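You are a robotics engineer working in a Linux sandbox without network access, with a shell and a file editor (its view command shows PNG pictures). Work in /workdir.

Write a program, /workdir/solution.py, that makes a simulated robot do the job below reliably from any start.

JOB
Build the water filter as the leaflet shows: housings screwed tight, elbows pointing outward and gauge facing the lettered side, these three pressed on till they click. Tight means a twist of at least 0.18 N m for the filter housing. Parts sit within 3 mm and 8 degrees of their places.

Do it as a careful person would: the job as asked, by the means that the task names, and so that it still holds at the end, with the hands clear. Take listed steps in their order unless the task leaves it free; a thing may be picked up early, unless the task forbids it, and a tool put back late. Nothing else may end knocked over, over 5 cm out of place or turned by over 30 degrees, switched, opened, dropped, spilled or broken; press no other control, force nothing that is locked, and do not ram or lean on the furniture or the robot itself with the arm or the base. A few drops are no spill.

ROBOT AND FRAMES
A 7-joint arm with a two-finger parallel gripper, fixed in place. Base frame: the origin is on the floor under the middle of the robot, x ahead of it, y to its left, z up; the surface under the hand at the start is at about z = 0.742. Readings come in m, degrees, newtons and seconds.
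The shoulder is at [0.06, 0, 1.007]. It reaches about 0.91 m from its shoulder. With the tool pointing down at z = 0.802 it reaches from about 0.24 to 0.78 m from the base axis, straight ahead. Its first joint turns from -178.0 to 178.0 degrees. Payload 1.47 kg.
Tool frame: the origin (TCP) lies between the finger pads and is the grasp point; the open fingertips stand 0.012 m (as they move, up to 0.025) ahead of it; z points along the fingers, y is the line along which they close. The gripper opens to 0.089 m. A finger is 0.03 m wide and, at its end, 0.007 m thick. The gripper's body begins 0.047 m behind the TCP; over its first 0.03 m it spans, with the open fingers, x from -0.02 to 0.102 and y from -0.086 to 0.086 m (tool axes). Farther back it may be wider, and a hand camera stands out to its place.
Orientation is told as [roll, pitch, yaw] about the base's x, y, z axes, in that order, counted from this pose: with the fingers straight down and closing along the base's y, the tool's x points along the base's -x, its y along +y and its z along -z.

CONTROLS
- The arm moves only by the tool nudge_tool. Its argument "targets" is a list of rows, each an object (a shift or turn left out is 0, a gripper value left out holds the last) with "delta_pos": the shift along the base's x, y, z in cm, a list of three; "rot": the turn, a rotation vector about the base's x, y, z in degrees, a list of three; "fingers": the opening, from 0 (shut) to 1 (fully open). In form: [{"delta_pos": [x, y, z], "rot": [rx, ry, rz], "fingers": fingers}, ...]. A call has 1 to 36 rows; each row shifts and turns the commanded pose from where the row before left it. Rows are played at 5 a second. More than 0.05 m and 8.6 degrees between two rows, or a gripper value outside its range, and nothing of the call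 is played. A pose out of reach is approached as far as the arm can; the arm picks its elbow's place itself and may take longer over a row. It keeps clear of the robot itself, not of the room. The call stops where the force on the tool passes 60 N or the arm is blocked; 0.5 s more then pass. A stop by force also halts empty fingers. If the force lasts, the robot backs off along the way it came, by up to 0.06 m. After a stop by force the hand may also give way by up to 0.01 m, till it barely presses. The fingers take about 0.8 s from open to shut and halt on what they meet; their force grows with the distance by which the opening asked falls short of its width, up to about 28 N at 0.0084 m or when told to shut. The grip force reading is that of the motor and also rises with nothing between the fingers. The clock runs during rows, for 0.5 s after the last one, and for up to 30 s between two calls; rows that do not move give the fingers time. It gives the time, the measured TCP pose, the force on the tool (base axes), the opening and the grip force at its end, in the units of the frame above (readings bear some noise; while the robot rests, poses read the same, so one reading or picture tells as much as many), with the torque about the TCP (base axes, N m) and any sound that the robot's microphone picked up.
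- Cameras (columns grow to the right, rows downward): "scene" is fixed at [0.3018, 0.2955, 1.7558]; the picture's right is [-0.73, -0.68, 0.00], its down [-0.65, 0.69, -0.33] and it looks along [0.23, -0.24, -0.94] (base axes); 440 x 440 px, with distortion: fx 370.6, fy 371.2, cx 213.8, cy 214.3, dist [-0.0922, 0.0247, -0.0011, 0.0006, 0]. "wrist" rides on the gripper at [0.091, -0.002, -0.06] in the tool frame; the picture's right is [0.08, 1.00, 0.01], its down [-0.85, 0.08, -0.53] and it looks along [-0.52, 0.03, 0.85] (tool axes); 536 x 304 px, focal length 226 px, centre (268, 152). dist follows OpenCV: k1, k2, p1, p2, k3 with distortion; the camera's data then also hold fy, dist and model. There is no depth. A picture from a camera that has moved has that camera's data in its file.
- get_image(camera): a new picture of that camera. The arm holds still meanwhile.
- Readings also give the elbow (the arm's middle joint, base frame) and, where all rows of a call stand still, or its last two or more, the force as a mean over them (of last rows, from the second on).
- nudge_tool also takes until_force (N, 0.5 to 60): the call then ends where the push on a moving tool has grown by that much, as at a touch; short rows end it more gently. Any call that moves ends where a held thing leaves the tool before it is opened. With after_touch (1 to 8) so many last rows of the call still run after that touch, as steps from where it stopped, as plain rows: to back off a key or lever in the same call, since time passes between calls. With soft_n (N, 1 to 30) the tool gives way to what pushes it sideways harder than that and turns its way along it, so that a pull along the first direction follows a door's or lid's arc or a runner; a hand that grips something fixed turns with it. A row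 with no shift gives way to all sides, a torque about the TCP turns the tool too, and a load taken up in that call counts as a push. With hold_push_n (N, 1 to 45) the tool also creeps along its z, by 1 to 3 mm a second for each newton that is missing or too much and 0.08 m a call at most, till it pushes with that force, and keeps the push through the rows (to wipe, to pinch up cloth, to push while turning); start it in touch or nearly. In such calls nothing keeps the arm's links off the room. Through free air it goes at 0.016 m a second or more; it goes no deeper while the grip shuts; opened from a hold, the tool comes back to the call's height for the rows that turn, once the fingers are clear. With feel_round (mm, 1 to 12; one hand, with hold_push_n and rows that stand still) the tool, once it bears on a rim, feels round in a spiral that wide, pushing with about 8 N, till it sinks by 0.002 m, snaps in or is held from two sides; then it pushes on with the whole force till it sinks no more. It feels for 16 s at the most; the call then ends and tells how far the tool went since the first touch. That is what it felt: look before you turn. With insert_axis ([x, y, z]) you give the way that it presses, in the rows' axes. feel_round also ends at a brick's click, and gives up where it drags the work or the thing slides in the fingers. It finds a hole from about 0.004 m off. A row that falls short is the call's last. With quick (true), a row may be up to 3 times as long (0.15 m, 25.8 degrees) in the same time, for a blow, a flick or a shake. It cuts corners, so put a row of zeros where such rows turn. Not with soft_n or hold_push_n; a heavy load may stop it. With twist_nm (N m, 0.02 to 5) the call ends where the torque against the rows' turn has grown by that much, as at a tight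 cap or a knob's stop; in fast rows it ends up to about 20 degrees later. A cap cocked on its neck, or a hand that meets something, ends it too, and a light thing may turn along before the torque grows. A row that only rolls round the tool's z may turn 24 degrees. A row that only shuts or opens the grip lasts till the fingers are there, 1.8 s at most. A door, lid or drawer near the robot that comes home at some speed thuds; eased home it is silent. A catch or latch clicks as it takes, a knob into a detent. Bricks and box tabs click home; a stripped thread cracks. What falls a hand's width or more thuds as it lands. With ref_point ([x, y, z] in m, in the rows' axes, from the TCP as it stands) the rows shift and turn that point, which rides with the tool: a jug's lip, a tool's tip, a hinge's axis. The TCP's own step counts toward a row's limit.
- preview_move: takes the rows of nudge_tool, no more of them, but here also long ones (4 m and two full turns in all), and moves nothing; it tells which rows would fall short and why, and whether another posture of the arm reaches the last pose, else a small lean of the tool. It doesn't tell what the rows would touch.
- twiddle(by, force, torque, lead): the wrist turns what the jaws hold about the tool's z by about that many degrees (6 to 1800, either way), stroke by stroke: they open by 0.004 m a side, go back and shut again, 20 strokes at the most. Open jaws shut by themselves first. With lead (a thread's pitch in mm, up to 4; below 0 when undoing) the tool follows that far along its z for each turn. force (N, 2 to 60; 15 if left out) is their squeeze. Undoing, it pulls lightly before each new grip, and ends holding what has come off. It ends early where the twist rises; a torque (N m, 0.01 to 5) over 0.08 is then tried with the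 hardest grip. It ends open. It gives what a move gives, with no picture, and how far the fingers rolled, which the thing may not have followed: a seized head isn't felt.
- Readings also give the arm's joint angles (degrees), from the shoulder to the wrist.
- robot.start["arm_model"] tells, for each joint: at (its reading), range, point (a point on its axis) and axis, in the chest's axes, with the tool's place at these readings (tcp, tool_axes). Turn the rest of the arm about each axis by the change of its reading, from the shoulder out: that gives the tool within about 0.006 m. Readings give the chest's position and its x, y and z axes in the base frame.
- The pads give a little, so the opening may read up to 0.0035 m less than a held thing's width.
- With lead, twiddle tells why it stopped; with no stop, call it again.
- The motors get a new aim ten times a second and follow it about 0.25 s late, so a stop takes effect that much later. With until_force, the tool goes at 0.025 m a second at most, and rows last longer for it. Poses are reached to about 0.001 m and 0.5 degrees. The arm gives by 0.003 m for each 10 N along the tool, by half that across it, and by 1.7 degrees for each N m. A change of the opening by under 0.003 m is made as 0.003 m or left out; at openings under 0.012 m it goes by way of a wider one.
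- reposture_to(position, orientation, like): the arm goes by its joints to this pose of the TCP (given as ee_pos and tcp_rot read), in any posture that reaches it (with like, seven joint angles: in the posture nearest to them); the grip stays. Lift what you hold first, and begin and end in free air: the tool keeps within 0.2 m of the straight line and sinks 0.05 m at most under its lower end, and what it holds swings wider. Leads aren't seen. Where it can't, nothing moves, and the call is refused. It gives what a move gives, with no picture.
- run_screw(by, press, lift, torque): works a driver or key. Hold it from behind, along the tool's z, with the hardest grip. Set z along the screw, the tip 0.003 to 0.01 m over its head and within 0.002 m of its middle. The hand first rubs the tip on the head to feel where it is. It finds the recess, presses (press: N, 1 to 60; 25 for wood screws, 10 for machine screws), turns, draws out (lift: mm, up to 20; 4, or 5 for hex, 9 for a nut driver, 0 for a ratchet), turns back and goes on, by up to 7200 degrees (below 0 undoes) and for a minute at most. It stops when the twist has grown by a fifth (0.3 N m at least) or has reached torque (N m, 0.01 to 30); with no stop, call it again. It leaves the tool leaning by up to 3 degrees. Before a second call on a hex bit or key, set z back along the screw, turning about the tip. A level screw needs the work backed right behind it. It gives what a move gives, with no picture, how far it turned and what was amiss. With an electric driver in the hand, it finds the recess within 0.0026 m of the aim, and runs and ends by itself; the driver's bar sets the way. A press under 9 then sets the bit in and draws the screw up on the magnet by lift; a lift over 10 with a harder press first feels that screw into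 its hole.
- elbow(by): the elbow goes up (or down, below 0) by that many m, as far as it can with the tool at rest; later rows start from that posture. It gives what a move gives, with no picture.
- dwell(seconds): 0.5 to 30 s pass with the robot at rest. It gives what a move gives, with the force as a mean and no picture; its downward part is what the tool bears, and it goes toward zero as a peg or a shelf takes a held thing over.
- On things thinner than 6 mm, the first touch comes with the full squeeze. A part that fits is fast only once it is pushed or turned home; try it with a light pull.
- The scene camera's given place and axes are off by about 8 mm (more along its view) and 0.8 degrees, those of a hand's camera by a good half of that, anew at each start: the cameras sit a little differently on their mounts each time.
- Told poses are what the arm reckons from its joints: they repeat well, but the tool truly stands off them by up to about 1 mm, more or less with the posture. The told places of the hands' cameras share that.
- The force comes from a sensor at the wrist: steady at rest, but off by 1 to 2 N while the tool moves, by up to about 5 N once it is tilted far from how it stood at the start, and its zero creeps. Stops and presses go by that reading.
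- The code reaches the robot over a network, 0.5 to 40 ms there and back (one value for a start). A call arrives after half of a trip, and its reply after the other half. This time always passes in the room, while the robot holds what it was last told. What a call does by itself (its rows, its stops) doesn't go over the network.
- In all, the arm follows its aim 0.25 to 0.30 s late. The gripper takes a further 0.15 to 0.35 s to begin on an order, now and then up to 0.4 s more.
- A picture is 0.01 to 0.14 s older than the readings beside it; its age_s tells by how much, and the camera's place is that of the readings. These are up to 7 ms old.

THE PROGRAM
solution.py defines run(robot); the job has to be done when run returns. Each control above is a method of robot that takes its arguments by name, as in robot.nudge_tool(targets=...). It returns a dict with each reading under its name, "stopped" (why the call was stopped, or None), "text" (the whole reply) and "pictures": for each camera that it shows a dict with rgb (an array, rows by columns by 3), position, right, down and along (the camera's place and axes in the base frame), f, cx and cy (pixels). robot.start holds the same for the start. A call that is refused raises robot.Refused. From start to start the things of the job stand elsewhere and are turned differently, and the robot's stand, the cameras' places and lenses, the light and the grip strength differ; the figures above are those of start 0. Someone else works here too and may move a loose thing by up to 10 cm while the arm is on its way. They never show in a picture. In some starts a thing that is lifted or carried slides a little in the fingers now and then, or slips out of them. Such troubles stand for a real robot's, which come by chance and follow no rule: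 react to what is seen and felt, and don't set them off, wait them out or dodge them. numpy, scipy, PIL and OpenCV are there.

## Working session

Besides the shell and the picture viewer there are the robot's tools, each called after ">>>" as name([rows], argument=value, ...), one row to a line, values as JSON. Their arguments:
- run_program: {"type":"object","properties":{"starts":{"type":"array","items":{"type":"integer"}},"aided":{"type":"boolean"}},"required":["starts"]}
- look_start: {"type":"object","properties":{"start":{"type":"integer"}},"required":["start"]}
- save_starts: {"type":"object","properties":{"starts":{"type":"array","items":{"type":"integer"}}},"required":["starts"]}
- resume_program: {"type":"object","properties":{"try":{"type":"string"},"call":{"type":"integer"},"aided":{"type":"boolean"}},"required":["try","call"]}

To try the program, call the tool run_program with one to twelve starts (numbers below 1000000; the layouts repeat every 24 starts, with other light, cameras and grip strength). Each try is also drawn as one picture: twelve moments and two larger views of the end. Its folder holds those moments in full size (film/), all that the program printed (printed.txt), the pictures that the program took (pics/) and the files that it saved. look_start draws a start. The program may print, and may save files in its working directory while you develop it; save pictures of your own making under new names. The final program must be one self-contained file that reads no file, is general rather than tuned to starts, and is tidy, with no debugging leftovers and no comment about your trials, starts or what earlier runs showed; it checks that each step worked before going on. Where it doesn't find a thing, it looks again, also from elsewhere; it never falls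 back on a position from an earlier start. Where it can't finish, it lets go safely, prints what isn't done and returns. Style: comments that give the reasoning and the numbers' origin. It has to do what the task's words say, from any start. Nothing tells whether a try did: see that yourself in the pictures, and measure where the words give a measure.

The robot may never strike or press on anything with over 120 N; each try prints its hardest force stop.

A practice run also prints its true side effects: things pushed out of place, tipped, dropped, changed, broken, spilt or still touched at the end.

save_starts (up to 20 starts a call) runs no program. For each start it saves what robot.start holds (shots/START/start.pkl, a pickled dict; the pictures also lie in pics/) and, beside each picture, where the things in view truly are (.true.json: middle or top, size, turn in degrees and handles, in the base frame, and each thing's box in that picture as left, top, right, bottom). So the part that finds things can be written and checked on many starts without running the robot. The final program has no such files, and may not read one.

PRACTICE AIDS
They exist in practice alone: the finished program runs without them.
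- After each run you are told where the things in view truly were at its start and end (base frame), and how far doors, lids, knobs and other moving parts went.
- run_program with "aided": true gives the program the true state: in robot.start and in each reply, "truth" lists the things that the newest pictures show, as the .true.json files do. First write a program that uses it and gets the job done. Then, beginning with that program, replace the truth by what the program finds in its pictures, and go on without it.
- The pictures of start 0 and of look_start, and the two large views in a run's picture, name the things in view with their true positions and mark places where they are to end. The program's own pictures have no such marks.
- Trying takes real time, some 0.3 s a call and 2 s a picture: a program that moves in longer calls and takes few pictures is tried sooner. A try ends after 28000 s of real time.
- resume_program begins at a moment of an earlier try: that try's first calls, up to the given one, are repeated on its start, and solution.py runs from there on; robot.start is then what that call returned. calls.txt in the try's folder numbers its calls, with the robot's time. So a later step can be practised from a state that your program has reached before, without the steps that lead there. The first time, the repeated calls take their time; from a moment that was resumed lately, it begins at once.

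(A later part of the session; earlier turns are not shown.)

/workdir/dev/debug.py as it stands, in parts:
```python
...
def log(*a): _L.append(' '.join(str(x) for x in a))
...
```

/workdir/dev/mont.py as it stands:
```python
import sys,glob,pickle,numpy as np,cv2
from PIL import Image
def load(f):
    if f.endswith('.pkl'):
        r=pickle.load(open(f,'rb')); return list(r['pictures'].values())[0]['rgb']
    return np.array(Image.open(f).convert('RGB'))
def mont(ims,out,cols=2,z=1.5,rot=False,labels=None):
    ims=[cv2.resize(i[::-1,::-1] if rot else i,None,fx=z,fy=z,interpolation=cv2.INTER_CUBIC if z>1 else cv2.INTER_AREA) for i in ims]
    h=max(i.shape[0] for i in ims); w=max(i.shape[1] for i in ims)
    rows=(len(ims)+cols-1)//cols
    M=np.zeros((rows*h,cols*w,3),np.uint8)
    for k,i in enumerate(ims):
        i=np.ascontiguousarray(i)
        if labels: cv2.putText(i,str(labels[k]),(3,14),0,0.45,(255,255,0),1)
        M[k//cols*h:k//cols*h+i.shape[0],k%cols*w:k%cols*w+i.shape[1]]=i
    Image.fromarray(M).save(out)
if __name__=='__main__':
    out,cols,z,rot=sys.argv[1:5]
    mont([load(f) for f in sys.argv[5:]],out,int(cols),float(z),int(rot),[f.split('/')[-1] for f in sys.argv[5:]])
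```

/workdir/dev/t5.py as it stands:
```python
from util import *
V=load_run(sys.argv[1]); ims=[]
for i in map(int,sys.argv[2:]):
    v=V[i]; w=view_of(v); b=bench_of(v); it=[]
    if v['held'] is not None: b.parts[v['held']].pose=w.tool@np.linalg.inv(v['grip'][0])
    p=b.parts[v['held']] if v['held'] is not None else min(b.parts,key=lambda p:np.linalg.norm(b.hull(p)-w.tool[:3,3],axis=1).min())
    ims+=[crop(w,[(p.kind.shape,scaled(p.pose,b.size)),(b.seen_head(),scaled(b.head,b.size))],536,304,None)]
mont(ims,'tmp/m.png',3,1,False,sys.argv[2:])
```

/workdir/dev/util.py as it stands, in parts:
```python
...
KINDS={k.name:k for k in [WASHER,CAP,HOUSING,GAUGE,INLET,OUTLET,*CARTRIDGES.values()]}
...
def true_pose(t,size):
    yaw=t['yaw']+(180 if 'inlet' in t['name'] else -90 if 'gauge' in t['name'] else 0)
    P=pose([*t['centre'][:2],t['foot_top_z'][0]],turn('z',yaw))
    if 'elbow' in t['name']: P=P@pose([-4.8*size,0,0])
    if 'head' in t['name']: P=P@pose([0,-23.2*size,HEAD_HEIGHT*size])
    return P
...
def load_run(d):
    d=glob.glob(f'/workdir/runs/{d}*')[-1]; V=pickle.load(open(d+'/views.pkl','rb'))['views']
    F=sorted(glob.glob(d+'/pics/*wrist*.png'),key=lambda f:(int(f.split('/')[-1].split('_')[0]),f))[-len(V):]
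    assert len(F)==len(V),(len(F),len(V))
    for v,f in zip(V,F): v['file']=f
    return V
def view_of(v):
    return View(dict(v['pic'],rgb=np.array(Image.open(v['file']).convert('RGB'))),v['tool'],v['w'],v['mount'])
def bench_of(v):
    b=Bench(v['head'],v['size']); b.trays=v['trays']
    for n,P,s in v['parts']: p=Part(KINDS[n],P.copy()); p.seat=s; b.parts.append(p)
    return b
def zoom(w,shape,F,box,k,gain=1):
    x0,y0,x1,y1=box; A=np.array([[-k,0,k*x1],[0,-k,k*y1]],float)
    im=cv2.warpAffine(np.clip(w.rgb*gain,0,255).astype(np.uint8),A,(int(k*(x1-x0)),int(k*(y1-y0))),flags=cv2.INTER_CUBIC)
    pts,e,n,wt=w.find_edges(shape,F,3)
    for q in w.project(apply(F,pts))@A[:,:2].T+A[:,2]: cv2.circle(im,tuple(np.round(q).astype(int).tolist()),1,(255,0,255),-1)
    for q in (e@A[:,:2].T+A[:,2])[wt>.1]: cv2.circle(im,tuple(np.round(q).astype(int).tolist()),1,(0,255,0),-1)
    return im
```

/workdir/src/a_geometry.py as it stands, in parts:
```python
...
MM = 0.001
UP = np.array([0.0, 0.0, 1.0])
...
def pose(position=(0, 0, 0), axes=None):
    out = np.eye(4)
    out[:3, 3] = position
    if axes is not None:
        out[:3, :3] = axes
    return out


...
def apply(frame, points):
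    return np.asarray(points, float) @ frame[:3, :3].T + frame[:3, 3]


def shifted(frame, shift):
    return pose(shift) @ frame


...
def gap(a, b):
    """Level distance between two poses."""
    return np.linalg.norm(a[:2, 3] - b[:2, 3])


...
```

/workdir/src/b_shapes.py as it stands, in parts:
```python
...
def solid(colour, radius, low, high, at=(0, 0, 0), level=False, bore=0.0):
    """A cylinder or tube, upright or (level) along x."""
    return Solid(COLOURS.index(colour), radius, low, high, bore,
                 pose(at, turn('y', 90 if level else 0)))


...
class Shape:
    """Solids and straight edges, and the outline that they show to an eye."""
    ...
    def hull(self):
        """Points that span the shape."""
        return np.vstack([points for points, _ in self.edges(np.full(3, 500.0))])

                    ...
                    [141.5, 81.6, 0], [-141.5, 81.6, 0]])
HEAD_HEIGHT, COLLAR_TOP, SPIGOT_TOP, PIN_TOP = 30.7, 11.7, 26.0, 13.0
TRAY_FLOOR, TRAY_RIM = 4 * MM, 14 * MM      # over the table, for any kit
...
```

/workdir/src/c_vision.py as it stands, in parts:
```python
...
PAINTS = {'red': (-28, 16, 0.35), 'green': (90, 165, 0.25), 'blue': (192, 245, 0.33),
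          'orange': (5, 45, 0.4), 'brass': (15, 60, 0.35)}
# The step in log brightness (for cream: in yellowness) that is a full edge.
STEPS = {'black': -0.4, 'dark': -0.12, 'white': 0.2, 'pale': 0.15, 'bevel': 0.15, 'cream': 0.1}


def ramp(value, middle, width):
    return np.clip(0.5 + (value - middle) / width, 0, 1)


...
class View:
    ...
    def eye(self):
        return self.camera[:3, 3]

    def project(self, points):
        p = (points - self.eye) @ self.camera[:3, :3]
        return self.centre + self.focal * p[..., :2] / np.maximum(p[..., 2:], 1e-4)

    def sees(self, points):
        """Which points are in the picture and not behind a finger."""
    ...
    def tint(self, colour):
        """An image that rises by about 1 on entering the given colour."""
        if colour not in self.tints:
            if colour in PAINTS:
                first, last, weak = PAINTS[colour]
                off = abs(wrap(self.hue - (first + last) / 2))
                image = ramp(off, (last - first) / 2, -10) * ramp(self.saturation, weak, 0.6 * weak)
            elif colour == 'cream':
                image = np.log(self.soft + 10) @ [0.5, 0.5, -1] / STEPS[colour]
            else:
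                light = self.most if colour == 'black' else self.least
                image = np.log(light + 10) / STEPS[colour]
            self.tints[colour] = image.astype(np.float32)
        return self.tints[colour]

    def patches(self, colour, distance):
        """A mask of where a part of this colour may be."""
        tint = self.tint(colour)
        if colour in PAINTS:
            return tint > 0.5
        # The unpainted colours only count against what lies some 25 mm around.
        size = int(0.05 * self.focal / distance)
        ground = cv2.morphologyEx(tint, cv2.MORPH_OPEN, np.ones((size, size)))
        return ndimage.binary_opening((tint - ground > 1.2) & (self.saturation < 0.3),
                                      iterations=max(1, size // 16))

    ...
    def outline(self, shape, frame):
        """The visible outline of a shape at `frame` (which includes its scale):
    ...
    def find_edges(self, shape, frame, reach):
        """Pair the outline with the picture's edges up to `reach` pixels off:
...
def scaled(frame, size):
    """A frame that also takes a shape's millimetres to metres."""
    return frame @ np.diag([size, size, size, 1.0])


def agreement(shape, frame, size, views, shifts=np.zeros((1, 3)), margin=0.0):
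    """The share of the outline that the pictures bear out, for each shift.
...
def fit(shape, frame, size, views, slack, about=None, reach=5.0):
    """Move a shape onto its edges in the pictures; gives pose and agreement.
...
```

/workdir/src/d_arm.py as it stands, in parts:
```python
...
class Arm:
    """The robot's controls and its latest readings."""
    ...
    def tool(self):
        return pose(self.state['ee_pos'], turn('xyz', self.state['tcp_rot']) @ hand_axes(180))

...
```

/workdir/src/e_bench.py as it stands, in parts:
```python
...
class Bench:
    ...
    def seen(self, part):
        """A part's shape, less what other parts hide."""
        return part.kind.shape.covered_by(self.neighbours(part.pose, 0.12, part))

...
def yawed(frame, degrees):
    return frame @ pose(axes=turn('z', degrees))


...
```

```bash
cd /workdir && cat > dev/lg <<'E'
#!/bin/sh
grep -v '^    #' /workdir/runs/$1*/log.txt | grep -v -E '^  [a-z]|^   found' | sed 's/\[ *-\?0\. *-\?0\. *-\?0\.\]//; s/ tilt 0\/0.[0-9]//; s/  */ /g; s/ 0\. \]/]/' | cut -c1-${2:-150}
E
dev/lg 014_start3 | tail -n +62; echo; dev/lg 014_start0;  echo; dev/lg 014_start9 | tail -32
```

```text
 head v44 0.92 moved [-0.3 -0.2] ERR [-0.5 -1.1 1.5 -0.6]
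 head v45 0.92 moved [ 0.2 0.5 -0. ] ERR [-0.4 -0.7 1.5 -0.6]
 seat v45 end cap 0.80 off [-1.3 -1.3 -1.9] [-0.3 0.4] ERR [ 0.5 -0.1 1.1 0. ]
> mount_part end cap (call 166)
 loose v46 end cap 0.92 moved [-0.1 1.8] ERR [0.3 0.8 1.7 0. ]
 load v47 end cap 0.70 slid [-0.1 -0.2 -0. ] ERR [0.5 0.9 1.7]
 load v48 end cap 0.77 slid [-0.6 0.1 -0. ] ERR [-0.9 -1.4 1.2] tilt 1/0.4
 head v48 0.97 moved [-0.1 -0.3] ERR [-0.5 -1. 1.5 -0.6]
 head v49 0.96 moved [-0.1 0.1 -0. ] ERR [-0.6 -0.9 1.5 -0.7]
 seat v49 end cap 0.78 off [ 0.5 -0.1 0.5] [1.1 0.1] ERR [-0.9 -1.5 1.1 0. ]
> mount_part filter housing (call 181)
 loose v50 filter housing 0.90 moved [ 0. -0.4 -0.2] ERR [-0.5 -1.2 1.8]
 load v51 filter housing 0.88 slid [-0.1 0.3] ERR [-0.7 -1.4 1.8 0. ]
 load v52 filter housing 0.77 slid [0.2 0.1] ERR [-0.2 -1.2 1.4 0. ]
 head v52 0.94 moved [ 0.3 -0.3 -0.1] ERR [-0.4 -1.2 1.5 -0.7]
 load v53 filter housing 0.49 slid [-0.2 0.2] ERR [-0. -1.6 0.9 0. ]
 head v53 0.98 moved [0.1 0.3 0.1] ERR [-0.3 -0.9 1.5 -0.7]
 head v54 0.97 moved [0. 0.2] ERR [-0.3 -1.1 1.5 0.4]
 head v55 0.97 moved [ 0. -0.1] ERR [-0.2 -1.2 1.5 0.4]
 head v56 0.95 moved [-0.1 0.2] ERR [-0.4 -1. 1.5 0.4]
 head v57 0.96 moved [-0.1 -0.2 -0. ] ERR [-0.5 -1.2 1.5 0.3]
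 head v58 0.95 moved [ 0.2 -0.3 -0. ] ERR [-0.3 -1.5 1.5 0.3]
 seat v58 filter housing 0.75 off [ 0.3 -0.4 -1.6] [-0.5 -0.1] ERR [ 0.5 -1.7 1.4 0. ]
> mount_part filter housing (call 240)
 loose v59 filter housing 0.93 moved [ 0.3 -0.7 -0.2] ERR [-0.6 -1.4 2.]
 load v60 filter housing 0.92 slid [-0.6 0.4] ERR [-1.3 -0.4 1. 0. ]
 load v61 filter housing 0.77 slid [-0.6 -0. -0. ] ERR [-0.8 -0.8 0.7] tilt 1/0.2
 head v61 0.92 moved [ 0.4 -0.2 -0.1] ERR [ 0.1 -1.6 1.5 0.2]
 load v62 filter housing 0.54 slid [-0.1 0.5 -0. ] ERR [-0.6 -1.3 0.5] tilt 1/0.2
 head v62 0.91 moved [-0.5 0.1 0.2] ERR [-0.4 -1.5 1.5 0.4]
 head v63 0.98 moved [ 0.2 0.4 -0.1] ERR [-0.2 -1.1 1.5 0.3]
 head v64 0.98 moved [ 0. -0.3 -0. ] ERR [-0.2 -1.4 1.5 0.3]
 head v65 0.98 moved [-0. -0.2] ERR [-0.2 -1.7 1.5 0.3]
 head v66 0.99 moved [-0.1 0.2 -0. ] ERR [-0.3 -1.5 1.5 0.3]
 head v67 0.97 moved ERR [-0.2 -1.5 1.5 0.3]
 seat v67 filter housing 0.73 off [ 0. -0.6 -2.2] [-0.3 0.1 -0. ] ERR [-0.4 -1.6 1.4]
> mount_part filter housing (call 298)
 loose v68 filter housing 0.92 moved [ 0.2 -1.1 -0.2] ERR [-0.5 -1.1 1.7]
 load v69 filter housing 0.91 slid [-0.4 -0.1] ERR [-0.7 -1.5 0.7 0. ]
 load v70 filter housing 0.82 slid [-0.4 0.4] ERR [-1.6 -0.9 -0.3 0. ]
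 head v70 0.92 moved [ 1. -1.5 0.1] ERR [ 0.8 -3. 1.5 0.4]
 load v71 filter housing 0.48 slid [ 0.3 0.3 -0. ] ERR [-0.9 -1.7 0.3]
 head v71 0.89 moved [ 0.1 0.4 -0.2] ERR [ 0.9 -2.5 1.5 0.2]
 head v72 0.97 moved [-1.3 0.9 0.2] ERR [-0.3 -1.6 1.5 0.4]
 head v73 0.97 moved [-0. -0.1 -0. ] ERR [-0.4 -1.7 1.5 0.4]
 head v74 0.98 moved [-0.2 -0.1] ERR [-0.6 -1.8 1.5 0.4]
 head v75 0.97 moved [0.2 0. 0.1] ERR [-0.4 -1.7 1.5 0.5]
 head v76 0.94 moved [ 0.2 0.1 -0.2] ERR [-0.2 -1.6 1.5 0.3]
 seat v76 filter housing 0.73 off [ 0.4 0.3 -1.6] [ 0.1 -0.4] ERR [-0.4 -1.5 1.4 0. ]
> mount_part inlet elbow (call 357)
 loose v77 inlet elbow 0.62 moved [ 1.2 -1.5 -0.2] ERR [ 0.9 -2.4 2.2 -2.8]
 load v78 inlet elbow 0.61 slid [0.1 0.1] [ 0. -0. 0.4] ERR [ 0.8 -2.6 2.2 -3.2]
 load v79 inlet elbow 0.53 slid [ 0.4 -0.4] [-0. 0. 0.3] ERR [-1.1 -1.8 1.8 -3.3] tilt 1/0.3
 head v79 0.91 moved [-0. 0.8 0.3] ERR [-0.2 -0.8 1.5 0.6]
 load v80 inlet elbow 0.56 slid [0. 0.1] [ 0. -0. 0.2] ERR [-1.4 -1. 2. -3.4]
 head v80 0.89 moved [-0. 0. -0.1] ERR [-0.3 -0.8 1.5 0.5]
 head v81 0.93 moved [-0. -0.1 -0. ] ERR [-0.3 -0.9 1.5 0.5]
 seat v81 inlet elbow 0.69 off [ 0.9 -2.2 -1.7] [ 0.3 -0.7 1.4] ERR [-0.4 -1.4 0.1 -3.5]
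 head v82 0.95 moved [ 0.2 -0.] ERR [-0.1 -0.9 1.5 0.5]
 seat v82 inlet elbow 0.70 off [ 0.7 -2.2 -1.6] [-0.7 -0.8 6.3] ERR [-0.2 -1.4 1.1 -3.5]
> mount_part outlet elbow (call 391)
 loose v83 outlet elbow 0.59 moved [ 0.3 -0.6 -0.1] ERR [-0.3 -0.8 1.6 -1.7]
 load v84 outlet elbow 0.53 slid [0.1 0.] ERR [-0.2 -0.7 2.6 -1.7]
 load v85 outlet elbow 0.57 slid [ 0.6 -0.3] [-0. -0. 0.3] ERR [-0.5 -1. 2.4 -1.2] tilt 1/0.4
 loose v86 outlet elbow 0.87 moved [ 1.1 0.7 -0.1] ERR [-0.3 -0.2 1.9 2.8]
 load v87 outlet elbow 0.86 slid [0.4 1.1] [0. 0. 0.4] ERR [ 0.6 -0.9 2.8 1.4]
 load v88 outlet elbow 0.55 slid [-12.4 0.1 -0. ] [ 0. -0. -0.1] ERR [12.4 -0.5 4.2 0.8]
 head v88 0.93 moved [-0.4 -0.7 -0.1] ERR [-0.5 -1.6 1.5 0.4]
 load v89 outlet elbow 0.43 slid [-0.6 0.7] [-0. -0. -1.2] ERR [12.6 -0.2 4.2 2.5]
 head v89 0.88 moved [ 0. 0.1 -0. ] ERR [-0.5 -1.6 1.5 0.4]
 load v90 outlet elbow 0.43 slid [-0.4 0.2 -0. ] [ 0. 0. -0.1] ERR [12.7 0.7 4.1 2.1]
 head v90 0.89 moved [ 0.1 0.1 -0. ] ERR [-0.4 -1.4 1.5 0.4]
 head v91 0.93 moved [-0. -0.1] ERR [-0.4 -1.5 1.5 0.4]
 seat v91 outlet elbow 0.42 off [-0.3 -0.1 0.3] [-0.7 1.6 -2.9] ERR [15.1 0. 2.1 2.4]
 head v92 0.96 moved [0.2 0.] ERR [-0.2 -1.5 1.5 0.4]
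 !! inspect v92 score 0.65 the outlet elbow is not on its seat
 refound outlet elbow [489.8 -80.2 749.7] ERR [ -4.4 -9.9 -28.3 147.6]
 !! mount_once v97 score 0.65 there is no room to take the outlet elbow
 refound outlet elbow [494.2 -71.2 779.5] ERR [-0.1 -0.8 1.5 -1.3]
 !! track_loose v103 score 0.47 the outlet elbow is no longer where it was
 refound outlet elbow [494. -71.3 779.6] ERR [-0.2 -1. 1.6 -2.2]
 !! mount_part v108 score 0.47 the outlet elbow could not be mounted
END calls 489 pictures 109 cpu 49

 mount [-3. -0.5 6.8] [ 0.1 0.2 -0.2] size 0.9431 ERR [-0.6 0.3 0.8 -0.2]
 trays [array([264., 302.]), array([252., 300.])]
> mount_part seat washer (call 30)
 loose v11 seat washer 0.75 moved [0.9 0.1 0.1] ERR [1.8 0.4 1.1]
 load v12 seat washer 0.59 slid [ 0.3 -0.1] ERR [ 2.1 -0.4 1.1 0. ]
 load v13 seat washer 0.69 slid [-0.3 -0.1] ERR [ 2.3 -0.9 1.7 0. ]
 head v13 0.93 moved [ 0.1 -0.5 -0. ] ERR [-0.6 -0.3 0.8 -0.2]
 head v14 0.95 moved [-0.3 -0. -0. ] ERR [-0.9 -0.3 0.8 -0.2]
 seat v14 seat washer 0.44 off [0.2 0.2 0.1] [0. 0.6] ERR [ 0.4 -0.9 0.2 0. ]
> mount_part seat washer (call 45)
 loose v15 seat washer 1.00 moved [ 1.3 -1.7 -0. ] ERR [ 2.1 -1.9 1.3]
 !! take v15 score 1.00 the fingers missed the seat washer
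 refound seat washer [435.6 384.2 746.4] ERR [0.6 0.2 0.4]
 loose v21 seat washer 1.00 moved [ 0.7 -1.7 0.1] ERR [ 1.4 -1.5 0.5]
 load v22 seat washer 0.94 slid [ 0.2 -0.2 -0. ] ERR [ 1.6 -1.5 0.4]
 load v23 seat washer 0.81 slid [ 0. -0.1] ERR [ 1.6 -0.7 0.7 0. ]
 head v23 0.95 moved [0.1 0.2] ERR [-0.8 -0.1 0.8 -0.2]
 load v24 seat washer 0.93 slid [ 0.1 0.1 -0. ] ERR [ 1.7 -1.1 2.2] tilt 4/0.0
 head v24 0.96 moved ERR [-0.8 -0.2 0.8 -0.2]
 head v25 0.95 moved [-0. 0.1] ERR [-0.8 -0.1 0.8 -0.2]
 !! inspect v25 score 0.42 the seat washer is not on its seat
 refound seat washer [565.6 37. 771.4] ERR [-0.4 0. -0.6]
 !! track_loose v31 score 0.42 the seat washer is no longer where it was
 refound seat washer [565.6 37. 771.7] ERR [-0.4 -0. -0.3]
 !! mount_part v36 score 0.42 the seat washer could not be mounted
END calls 114 pictures 37 cpu 23

 loose v23 softener cartridge 0.88 moved [ 0.1 -0.2 0.1] ERR [ 0.1 -0.1 2.1]
 load v24 softener cartridge 0.81 slid [-0.2 0.2 -0. ] ERR [ 0.2 -0.3 2.1]
 load v25 softener cartridge 0.87 slid [ 0.6 0.1 -0. ] ERR [0.5 0.3 1.3]
 head v25 0.95 moved [ 0.1 -0. -0.2] ERR [-0.3 0. 1.9]
 head v26 0.92 moved [0.1 0.1 0.2] ERR [-0.2 0.1 1.9 0.2]
 seat v26 softener cartridge 0.88 off [ 0. -0.2 0.4] [ 0.1 -0.2] ERR [ 0.5 -0.2 1.1 0. ]
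> mount_part carbon cartridge (call 91)
 loose v27 carbon cartridge 0.91 moved [-0.2 -0.1 0.1] ERR [-0.2 0.5 2.]
 load v28 carbon cartridge 0.89 slid [-0.2 -0.5 -0. ] ERR [-0.7 -0.2 2.]
 load v29 carbon cartridge 0.94 slid [ 0.5 0.7 -0. ] ERR [-0.1 0.6 1.4]
 head v29 0.96 moved [-0.1 -0. -0.1] ERR [-0.3 0.1 1.9 0.1]
 head v30 0.93 moved ERR [-0.2 0.1 1.9 0.1]
 seat v30 carbon cartridge 0.96 off [0.1 0. 0.3] [-0.1 0.1 -0. ] ERR [-0. -0.1 1.1]
> mount_part sediment cartridge (call 106)
 loose v31 sediment cartridge 0.91 moved [-0. 1. 0.2] ERR [0.4 1. 2.3]
 load v32 sediment cartridge 0.86 slid [-0.3 -0.2 -0. ] ERR [-0.6 1.3 2.3]
 load v33 sediment cartridge 0.86 slid [2. 0.3] ERR [ 1.4 -0.2 2.3 0. ]
 head v33 0.95 moved [-0.1 -0. 0.1] ERR [-0.3 0.1 1.9 0.3]
 head v34 0.95 moved [ 0.2 -0.1 -0.1] ERR [-0.1 -0. 1.9 0.2]
 seat v34 sediment cartridge 0.91 off [ 0.4 -1. 0.6] [-1.1 -0.6 -0. ] ERR [ 0.7 -0. 1.1]
> mount_part end cap (call 121)
 loose v35 end cap 0.72 moved [-0.8 0.3 -0. ] ERR [0.5 0.3 1.6]
 load v36 end cap 0.70 slid [-0.4 -0.3] ERR [1.1 0. 0.6 0. ] tilt 1/0.0
 !! track_load v37 score 0.23 the end cap does not sit right in the fingers
 load v38 end cap 0.60 slid [-1. -0.3] ERR [ 0.4 -0.6 1.1 0. ] tilt 3/0.2
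 loose v39 end cap 0.57 moved [ 0.2 0.6 -0. ] ERR [0.1 0.6 1.]
 !! track_load v40 score 0.29 the end cap does not sit right in the fingers
 load v41 end cap 0.56 slid [-0.2 0.] ERR [0. 0. 0.8 0. ]
 loose v42 end cap 0.59 moved [ 0.4 0.1 -0. ] ERR [0.8 0.5 1.2]
 !! track_load v43 score 0.32 the end cap does not sit right in the fingers
 !! track_load v44 score 0.25 the end cap does not sit right in the fingers
END calls 157 pictures 45 cpu 27
```

```bash
cd /workdir
cat > dev/t7.py <<'E'
from util import *
ims=[];lab=[]
for a in sys.argv[1:]:
    r,ii=a.split(':'); V=load_run(r)
    for i in map(int,ii.split(',')):
        v=V[i]; w=view_of(v); b=bench_of(v)
        if v['held'] is not None: b.parts[v['held']].pose=w.tool@np.linalg.inv(v['grip'][0])
        p=b.parts[v['held']] if v['held'] is not None else min(b.parts,key=lambda p:gap(p.pose,w.tool@pose(UP*.024))-.01*b.hull(p)[:,2].max())
        uv=w.project(b.hull(p)); c=(uv.min(0)+uv.max(0))/2; h=np.ptp(uv,axis=0).max()/2+18
        ims.append(zoom(w,b.seen(p),scaled(p.pose,b.size),(*(c-h),*(c+h)),150/h,1.4)); lab.append(f'{r} {i}')
mont(ims,'tmp/m.png',5,1,False,lab)
E
python dev/t7.py 014_start3:77,79,81,83,84,88,86 014_start0:14,25,23 014_start9:36,37,39,33 014_start3:53; grep -B4 "fingers missed" runs/014_start0/log.txt | cut -c1-190
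```

```text
    # 49 t116.0 nud 3  [0.4455, 0.3748, 0.7952] [0.3, -23.9, 139.4] F [-0.27, -0.23, -0.42] T [0.08, -0.04, -0.04] w 0.0442 0.1 q3,7 34.7 73.0 
    # 50 t117.8 nud 6 {'until_force': 3.5} [0.4449, 0.3746, 0.7774] [0.4, -23.9, 139.4] F [-0.1, 0.0, -0.2] T [0.01, 0.0, 0.0] w 0.0442 0.1 q3,7 33.8 72.6 
    # 51 t119.3 nud 3  [0.445, 0.3747, 0.7783] [-0.2, -23.8, 139.6] F [-0.43, -0.14, 0.39] T [0.03, -0.12, -0.04] w 0.0259 0.3 q3,7 34.0 72.3 
    # 52 t120.9 nud 3  [0.445, 0.3747, 0.7783] [-0.2, -23.8, 139.6] F [-0.49, -0.09, 0.0] T [0.04, -0.03, -0.03] w 0.0442 0.0 q3,7 34.0 72.3 
  !! take v15 score 1.00 the fingers missed the seat washer
```

View /workdir/tmp/m.png

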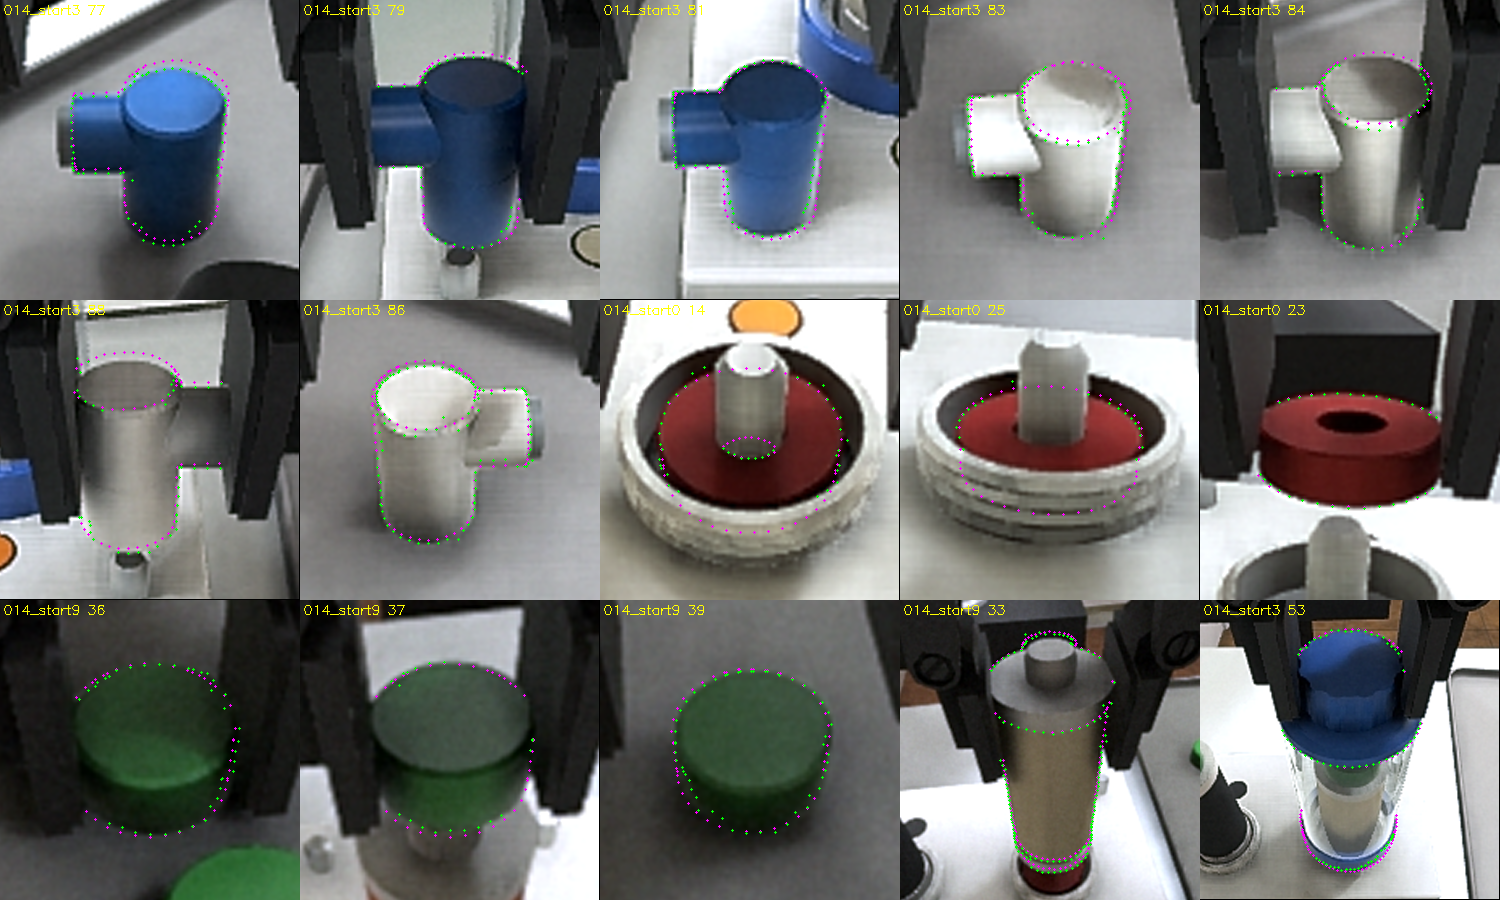

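```bash
cd /workdir && python - <<'E'
p='src/c_vision.py'; s=open(p).read()
s=s.replace('''                image = ramp(off, (last - first) / 2, -10) * ramp(self.saturation, weak, 0.6 * weak)
''','''                # In the hand's shadow a paint keeps only half of that saturation.
                image = (ramp(off, (last - first) / 2, -10)
                         * np.clip(3 * self.saturation / weak - 0.5, 0, 3))
''')
s=s.replace("            return tint > 0.5\n","            return tint > 2.2\n")
s=s.replace('''            if colour in PAINTS:
                step = step * 1.5
            out[rows] = np.clip(abs(step) if colour in ('pale', 'bevel') else step, 0, 1)
''','''            out[rows] = np.clip(np.maximum(step, -REVERSED.get(colour, 0) * np.maximum(step, -1)), 0, 1)
''')
s=s.replace("'cream': 0.1}\n","'cream': 0.1}\n# What a step the other way counts for.\nREVERSED = {'white': 0.5, 'pale': 1, 'bevel': 1}\n")
open(p,'w').write(s)
E
cat > dev/t8.py <<'E'
from util import *
def elb(b,l): return lambda r,h,rs,zs,ls,rl: [solid(b,r,0,h-.5),solid(l,rl,h-.5,h),solid(b,rs,5,ls,(0,0,zs),level=True)]
def car(c): return lambda r,rb,a,b,h,rn,hn: [solid('pale',r,0,a),solid(c,rb,a,b),solid('pale',r,b,h-.1),solid('white',r,h-.1,h),solid('pale',rn,h,hn)]
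M={'seat washer':(lambda r,h,b:[solid('red',r,0,h,bore=b)],[16.15,8.7,6.3]),
 'end cap':(lambda r,h:[solid('green',r,0,h-.8),solid('green',r-.8,h-.8,h)],[13.6,13.5]),
 'inlet elbow':(elb('blue','blue'),[10,32.5,7.5,23.2,20.5,9.5]),'outlet elbow':(elb('pale','white'),[10,32.5,7.5,23.2,20.5,9.5]),
 'carbon cartridge':(car('black'),[18.2,17.7,7.3,76.8,83.6,7.3,92.5]),'softener cartridge':(car('orange'),[18.2,17.7,7.3,76.8,83.6,7.3,92.5]),
 'filter housing':(lambda r,h,rl,a,b,rk,hk:[solid('blue',r,0,h),solid('hidden',27,h,a),solid('blue',rl,a,b),solid('blue',23,b,117),solid('blue',rk,117,hk)],[29.3,15,28.1,110.5,114.4,18.6,133]),
 'pressure gauge':(lambda rs,hs,r,a,b,z,rf:[solid('brass',rs,0,hs),solid('black',r,a,b,(0,0,z),level=True),solid('white',rf,b,b+.1,(0,0,z),level=True)],[11.4,17,19.6,-9.4,9.2,38.7,18])}
runs=sys.argv[1].split(',')
for name in M:
    if not any(name.startswith(a) for a in sys.argv[2:]): continue
    f,p=M[name]; p0=np.array(p,float); data=[]
    for r in runs:
        V=load_run(r); c=0
        for v in V[11:]:
            T=[t for t in v['truth'] or [] if t['name']==name and t['tilt']==0]
            floor=v['head'][2,3]-HEAD_HEIGHT*v['size']+TRAY_FLOOR
            for t in T:
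                P=true_pose(t,v['size'])
                if abs(P[2,3]-floor)>.004 or gap(P,v['tool'])>.09 or v['tool'][2,3]>t['foot_top_z'][1]+.09 or c>7: continue
                w=view_of(v); P[2,3]=floor
                if w.sees(apply(scaled(P,v['size']),KINDS[name].shape.hull())).mean()<.7: continue
                P,s=fit(Shape(f(*p0)),P,v['size'],[w],(3,3,0,0,0,5))
                if s>.55: data.append([w,P,v['size'],r]); c+=1
    p=p0.copy()
    for it in range(3):
        E=[]
        for d in data:
            d[1],s=fit(Shape(f(*p)),d[1],d[2],[d[0]],(3,3,0,0,0,5),reach=2); E.append(d[0].find_edges(Shape(f(*p)),scaled(d[1],d[2]),2))
        def res(p,d,e,dx=np.zeros(3)):
            _,px,n,_=d[0].outline(Shape(f(*p)),scaled(shifted(yawed(d[1],dx[2]),(dx[0]*MM,dx[1]*MM,0)),d[2]))
            q=d[0].project(apply(scaled(d[1],d[2]),e[0]))
            j=(np.linalg.norm(q[:,None]-px,axis=2)+5*(1-abs(e[2]@n.T))).argmin(1); return ((px[j]-e[1])*e[2]).sum(1)
        H=np.eye(len(p))*2; g=2*(p-p0); per={}
        for d,e in zip(data,E):
            r0=res(p,d,e); J=np.clip(np.stack([(res(p+.02*k,d,e)-r0)/.02 for k in np.eye(len(p))],1),-3,3); K=np.clip(np.stack([(res(p,d,e,.02*k)-r0)/.02 for k in np.eye(3)],1),-3,3)
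            wt=np.sqrt(e[3]/(1+(r0/.7)**2)); J*=wt[:,None];K*=wt[:,None];r=r0*wt
            Pj=np.eye(len(r))-K@np.linalg.solve(K.T@K+.05*np.eye(3),K.T); H+=J.T@Pj@J; g+=J.T@Pj@r
            per.setdefault(d[3],[]).append((r*wt).sum()/(wt*wt).sum())
        p=p-np.linalg.solve(H,g)
    print(name,len(data),p,'sd',np.sqrt(np.diag(np.linalg.inv(H)))*.5,'bias px',np.array([np.mean(x) for x in per.values()]),'score',np.percentile([agreement(Shape(f(*p)),d[1],d[2],[d[0]])[0] for d in data] or [0],[0,50]))
E
R=014_start3,014_start0,014_start9; python dev/t8.py $R seat end inlet outlet > tmp/a.txt & python dev/t8.py $R carb soft filter pres > tmp/b.txt; wait; cat tmp/a.txt tmp/b.txt; grep -h " mount \[" runs/014*/log.txt
```

```text
seat washer 24 [16.61  7.87  6.08] sd [0.02 0.05 0.04] bias px [ 0.01 -0.04  0.04] score [0.63 0.89]
end cap 18 [13.65 13.2 ] sd [0.02 0.09] bias px [-0.04 -0.    0.07] score [0.77 0.98]
inlet elbow 2 [ 9.99 32.48  7.76 23.37 19.51  9.58] sd [0.06 0.15 0.09 0.22 0.13 0.14] bias px [0.01] score [0.75 0.86]
outlet elbow 4 [10.26 32.91  7.48 23.58 19.76  9.41] sd [0.05 0.11 0.07 0.19 0.08 0.05] bias px [-0.01] score [0.67 0.78]
carbon cartridge 6 [18.43 17.89  7.24 77.37 83.62  7.39 92.42] sd [0.03 0.04 0.24 0.12 0.1  0.05 0.11] bias px [-0.05  0.03] score [0.57 0.69]
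softener cartridge 4 [18.41 17.93  7.52 77.79 83.98  7.45 91.58] sd [0.04 0.04 0.24 0.13 0.11 0.05 0.14] bias px [-0.05 -0.  ] score [0.73 0.78]
filter housing 6 [ 28.78  15.16  27.91 110.27 114.43  18.24 132.49] sd [0.07 0.34 0.05 0.17 0.19 0.12 0.15] bias px [0.06] score [0.94 0.98]
pressure gauge 1 [11.28 17.04 19.52 -8.88  8.92 38.42 17.68] sd [0.22 0.35 0.09 0.23 0.22 0.33 0.11] bias px [0.03] score [0.61 0.61]
   mount [-3.  -0.5  6.8] [ 0.1  0.2 -0.2] size 0.9431  ERR [-0.6  0.3  0.8 -0.2] tilt 0/0.0
   mount [ 1.7  0.1 -7. ] [-0.3  0.  -0.1] size 0.9745  ERR [-0.2 -0.7  1.5 -0.4] tilt 0/0.0
   mount [ 5.5  5.1 -3.5] [-0.3  0.6 -0.2] size 1.0500  ERR [-0.4  0.1  1.9  0.1] tilt 0/0.0
```

```bash
cd /workdir && sed -i 's/= 30.7, 11.7, 26.0, 13.0/= 31.5, 11.7, 26.0, 13.0/' src/b_shapes.py; R=014_start3,014_start0,014_start9; python dev/t8.py $R seat end inlet outlet > tmp/a.txt & python dev/t8.py $R carb filter pres > tmp/b.txt; wait; cat tmp/a.txt tmp/b.txt | cut -d's' -f1-3 | cut -c1-90; cat > dev/calls <<'E'
#!/usr/bin/env python
import sys,glob,re
for l in open(glob.glob(f'/workdir/runs/{sys.argv[1]}*/log.txt')[-1]):
    m=re.match(r'    # (\d+) ',l)
    if m and int(sys.argv[2])<=int(m[1])<=int(sys.argv[3]):
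        l=re.sub(r" t[\d.]+ nud| q3,7 \S+|[,'{}]",'',l[6:]).replace('0.','.'); print(l.strip()[:int(sys.argv[4]) if len(sys.argv)>4 else 135])
E
chmod +x dev/calls; dev/calls 014_start3 195 236 | grep -v "^2[01][0-9] [36] "; dev/calls 014_start3 371 390
```

```text
seat washer 24 [16.71  8.01  6.15] 
end cap 18 [13.75 13.3 ] sd [0.02 0.09] bias px [-0.06 -0.05  0.06] 
inlet elbow 2 [10.09 32.63  7.82 23.41 19.64  9.63] sd [0.06 0.15 0.09 0.22 0.13 0.12] bia
outlet elbow 4 [10.31 33.02  7.48 23.68 19.92  9.47] sd [0.05 0.13 0.07 0.19 0.08 0.05] bi
carbon cartridge 6 [18.55 18.05  6.78 77.32 83.66  7.43 92.53] sd [0.03 0.04 0.25 0.13 0.1
filter housing 6 [ 28.95  15.13  28.03 110.55 114.67  18.38 132.73] sd [0.07 0.34 0.05 0.1
pressure gauge 4 [11.35 17.06 19.5  -8.72  8.92 38.52 17.64] 
195 14 until_force: 3.5 [.5688 .1332 .9269] [-.1 .0 179.1] F [.4 .7 -.1] T [-.15 .22 -.02] w .0359 28.1 28.7 ["stopped in row 13: the f
196 3  [.5694 .1325 .9271] [-.1 -.1 179.1] F [.69 .51 .18] T [-.08 .22 .01] w .046 .1 28.6
197 23  [.5686 .1324 .9289] [-.1 -.2 -25.6] F [1.31 .24 -.09] T [-.09 .2 .0] w .046 .1 -111.0
199 3  [.5687 .1324 .929] [-.1 -.2 -25.6] F [1.35 .35 -.07] T [-.08 .2 .0] w .046 .0 -111.0
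201 26 twist_nm: .07 [.5684 .1338 .9278] [-.3 -.1 74.5] F [.5 2.7 1.4] T [-.05 .25 .03] w .0355 27.5 127.8
203 36  [.5686 .1325 .927] [-.1 .0 -25.1] F [1.42 .38 -.21] T [-.07 .24 .0] w .0456 .0 -111.5
207 26 twist_nm: .07 [.5687 .1335 .9257] [-.2 -.1 74.5] F [-2.1 1.1 1.7] T [-.06 .24 .03] w .0365 28.1 127.6
209 36  [.569 .1325 .9241] [-.1 .1 -25.5] F [1.29 .02 -.32] T [-.01 .22 .0] w .0464 .0 -112.9
213 26 twist_nm: .07 [.5685 .133 .9251] [-.1 -.1 74.8] F [.9 .4 2.0] T [-.03 .22 .02] w .0365 27.8 127.3
215 36  [.5689 .1327 .9247] [-.1 -.2 -25.3] F [1.09 -.01 -.57] T [-.02 .16 .0] w .0464 .1 -113.1
219 26 twist_nm: .07 [.5689 .1329 .9248] [-.1 -.2 -35.8] F [1.9 1.4 -.5] T [-.03 .23 -.1] w .0352 28.3 -104.0 [stopped in row 3: the to
220 2  [.569 .1329 .9248] [-.1 -.2 -35.8] F [1.81 1.05 -.35] T [-.01 .24 -.06] w .0352 27.7 -104.0
221 5  [.5689 .1329 .9248] [.0 -.3 -35.8] F [4.0 1.07 2.43] T [-.05 .3 -.05] w .0352 27.9 -104.0
222 5  [.5689 .1329 .9248] [-.1 -.3 -35.8] F [2.14 -.18 8.02] T [-.06 .36 -.05] w .0352 27.5 -104.0
223 5  [.5689 .1329 .9247] [.0 -.3 -35.8] F [2.54 .4 11.13] T [-.14 .42 -.06] w .0352 27.7 -104.0
224 5  [.5688 .1329 .9247] [.0 -.5 -35.8] F [3.73 .16 15.58] T [-.17 .47 -.04] w .0352 27.6 -103.9
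225 5  [.5687 .1329 .9247] [.1 -.7 -35.7] F [3.97 .61 18.5] T [-.22 .45 -.05] w .0352 27.5 -103.9
226 5  [.5687 .1329 .9247] [.2 -.7 -35.7] F [2.33 -.33 22.36] T [-.2 .48 -.06] w .0352 28.0 -103.8
227 3  [.5686 .1329 .9246] [.4 -.8 -37.4] F [2.1 -.99 22.35] T [-.12 .33 .12] w .0352 28.5 -102.4
228 3  [.5686 .1329 .9246] [.4 -.8 -39.4] F [2.22 -1.28 22.53] T [-.06 .36 .14] w .0352 28.2 -10.6
229 3  [.5686 .1329 .9245] [.4 -.8 -41.3] F [1.97 -.96 22.71] T [-.13 .3 .14] w .0352 27.9 -98.9
230 3  [.5685 .1329 .9245] [.4 -.8 -43.2] F [1.92 -.67 23.16] T [-.05 .41 .17] w .0352 27.9 -97.2
231 3  [.5685 .1329 .9245] [.4 -.9 -45.4] F [1.76 -.49 22.88] T [-.1 .31 .18] w .0352 27.5 -95.3
232 3  [.5685 .133 .9245] [.4 -.9 -47.4] F [1.74 -.76 22.85] T [-.12 .36 .19] w .0352 27.8 -93.5
233 3  [.5685 .133 .9245] [.4 -.9 -49.1] F [1.56 -1.38 22.8] T [-.08 .34 .21] w .0352 27.9 -92.1
234 3  [.5685 .133 .9245] [.4 -.9 -51.0] F [1.21 -1.51 23.25] T [-.13 .31 .2] w .0352 27.6 -9.4
235 3  [.5685 .133 .9244] [.5 -.7 -53.2] F [.54 -.97 23.31] T [-.1 .34 .2] w .0352 28.2 -88.5
236 3  [.5684 .1331 .9244] [.6 -.9 -54.4] F [1.54 -1.54 23.22] T [-.05 .27 .63] w .0352 28.1 -87.5
371 3  [.5099 .1766 .8361] [-.3 -7.9 .5] F [.75 .01 -.19] T [.01 .1 -.01] w .0296 27.7 -136.9
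372 3  [.51 .1766 .838] [-.3 -7.9 .5] F [.92 .19 -.14] T [-.02 .1 -.01] w .0296 27.5 -137.3
374 3  [.508 .1762 .8327] [.1 -8.3 .4] F [.91 -.01 -.27] T [-.01 .16 .0] w .0293 27.7 -136.7
375 19 until_force: 3.5 [.5082 .1757 .8178] [.1 -8.3 .4] F [1.0 -.1 .5] T [.0 .15 .0] w .0296 27.3 -134.1 ["stopped in row 17: the forc
376 3  [.5083 .1761 .8178] [-.3 -8.0 .5] F [.94 -.11 .06] T [.02 .14 .0] w .0401 .2 -134.0
377 5  [.5078 .176 .8537] [-.3 -8.0 .5] F [.98 -.1 -.04] T [.0 .17 .0] w .0401 .1 -14.4
379 3  [.508 .1759 .8536] [-.5 -8.2 .4] F [1.06 -.17 -.15] T [.04 .15 .0] w .0 22.5 -14.0
380 3  [.5096 .1716 .8447] [-.4 -.1 .4] F [1.01 .02 -.05] T [-.03 .16 -.01] w .0 21.6 -142.4
381 12 until_force: 3.5 [.5096 .1714 .8378] [-.4 -.1 .4] F [1.1 .3 .3] T [-.05 .14 .0] w .0 22.2 -141.6 ["stopped in row 9: the force o
382 2  [.5095 .1715 .8378] [-.4 -.1 .4] F [.99 .13 .3] T [-.01 .18 .0] w .0 21.6 -141.6
383 5  [.5098 .1716 .8377] [-.5 -.1 .4] F [-.44 -.5 4.43] T [-.07 .19 -.01] w .0 21.8 -141.6
384 5  [.5095 .1715 .8376] [-.4 -.4 .4] F [.23 -.29 9.36] T [-.06 .15 -.01] w .0 21.7 -141.5
385 5  [.5092 .1715 .8375] [-.4 -.7 .4] F [1.08 -.23 12.29] T [-.05 .14 -.01] w .0 22.1 -141.5
386 5  [.5093 .1717 .8374] [-.5 -.7 .4] F [-.98 -1.28 18.8] T [-.07 .2 -.01] w .0 22.3 -141.3
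387 5  [.5091 .1714 .8374] [-.3 -.9 .5] F [-.8 -.36 21.94] T [-.04 .16 -.01] w .0 21.9 -141.5
388 5  [.509 .1712 .8363] [-.3 -.9 .5] F [1.06 -.56 23.82] T [-.09 .27 .01] w .0 22.2 -141.4 [heard: snap]
389 8  [.5096 .171 .8377] [-.4 -.1 .4] F [.84 .02 .03] T [.0 .1 -.01] w .0 22.3 -141.7
390 4  [.5103 .1715 .8521] [-.4 -.1 .4] F [.94 -.2 -.04] T [.02 .16 -.01] w .0 21.9 -143.1
```

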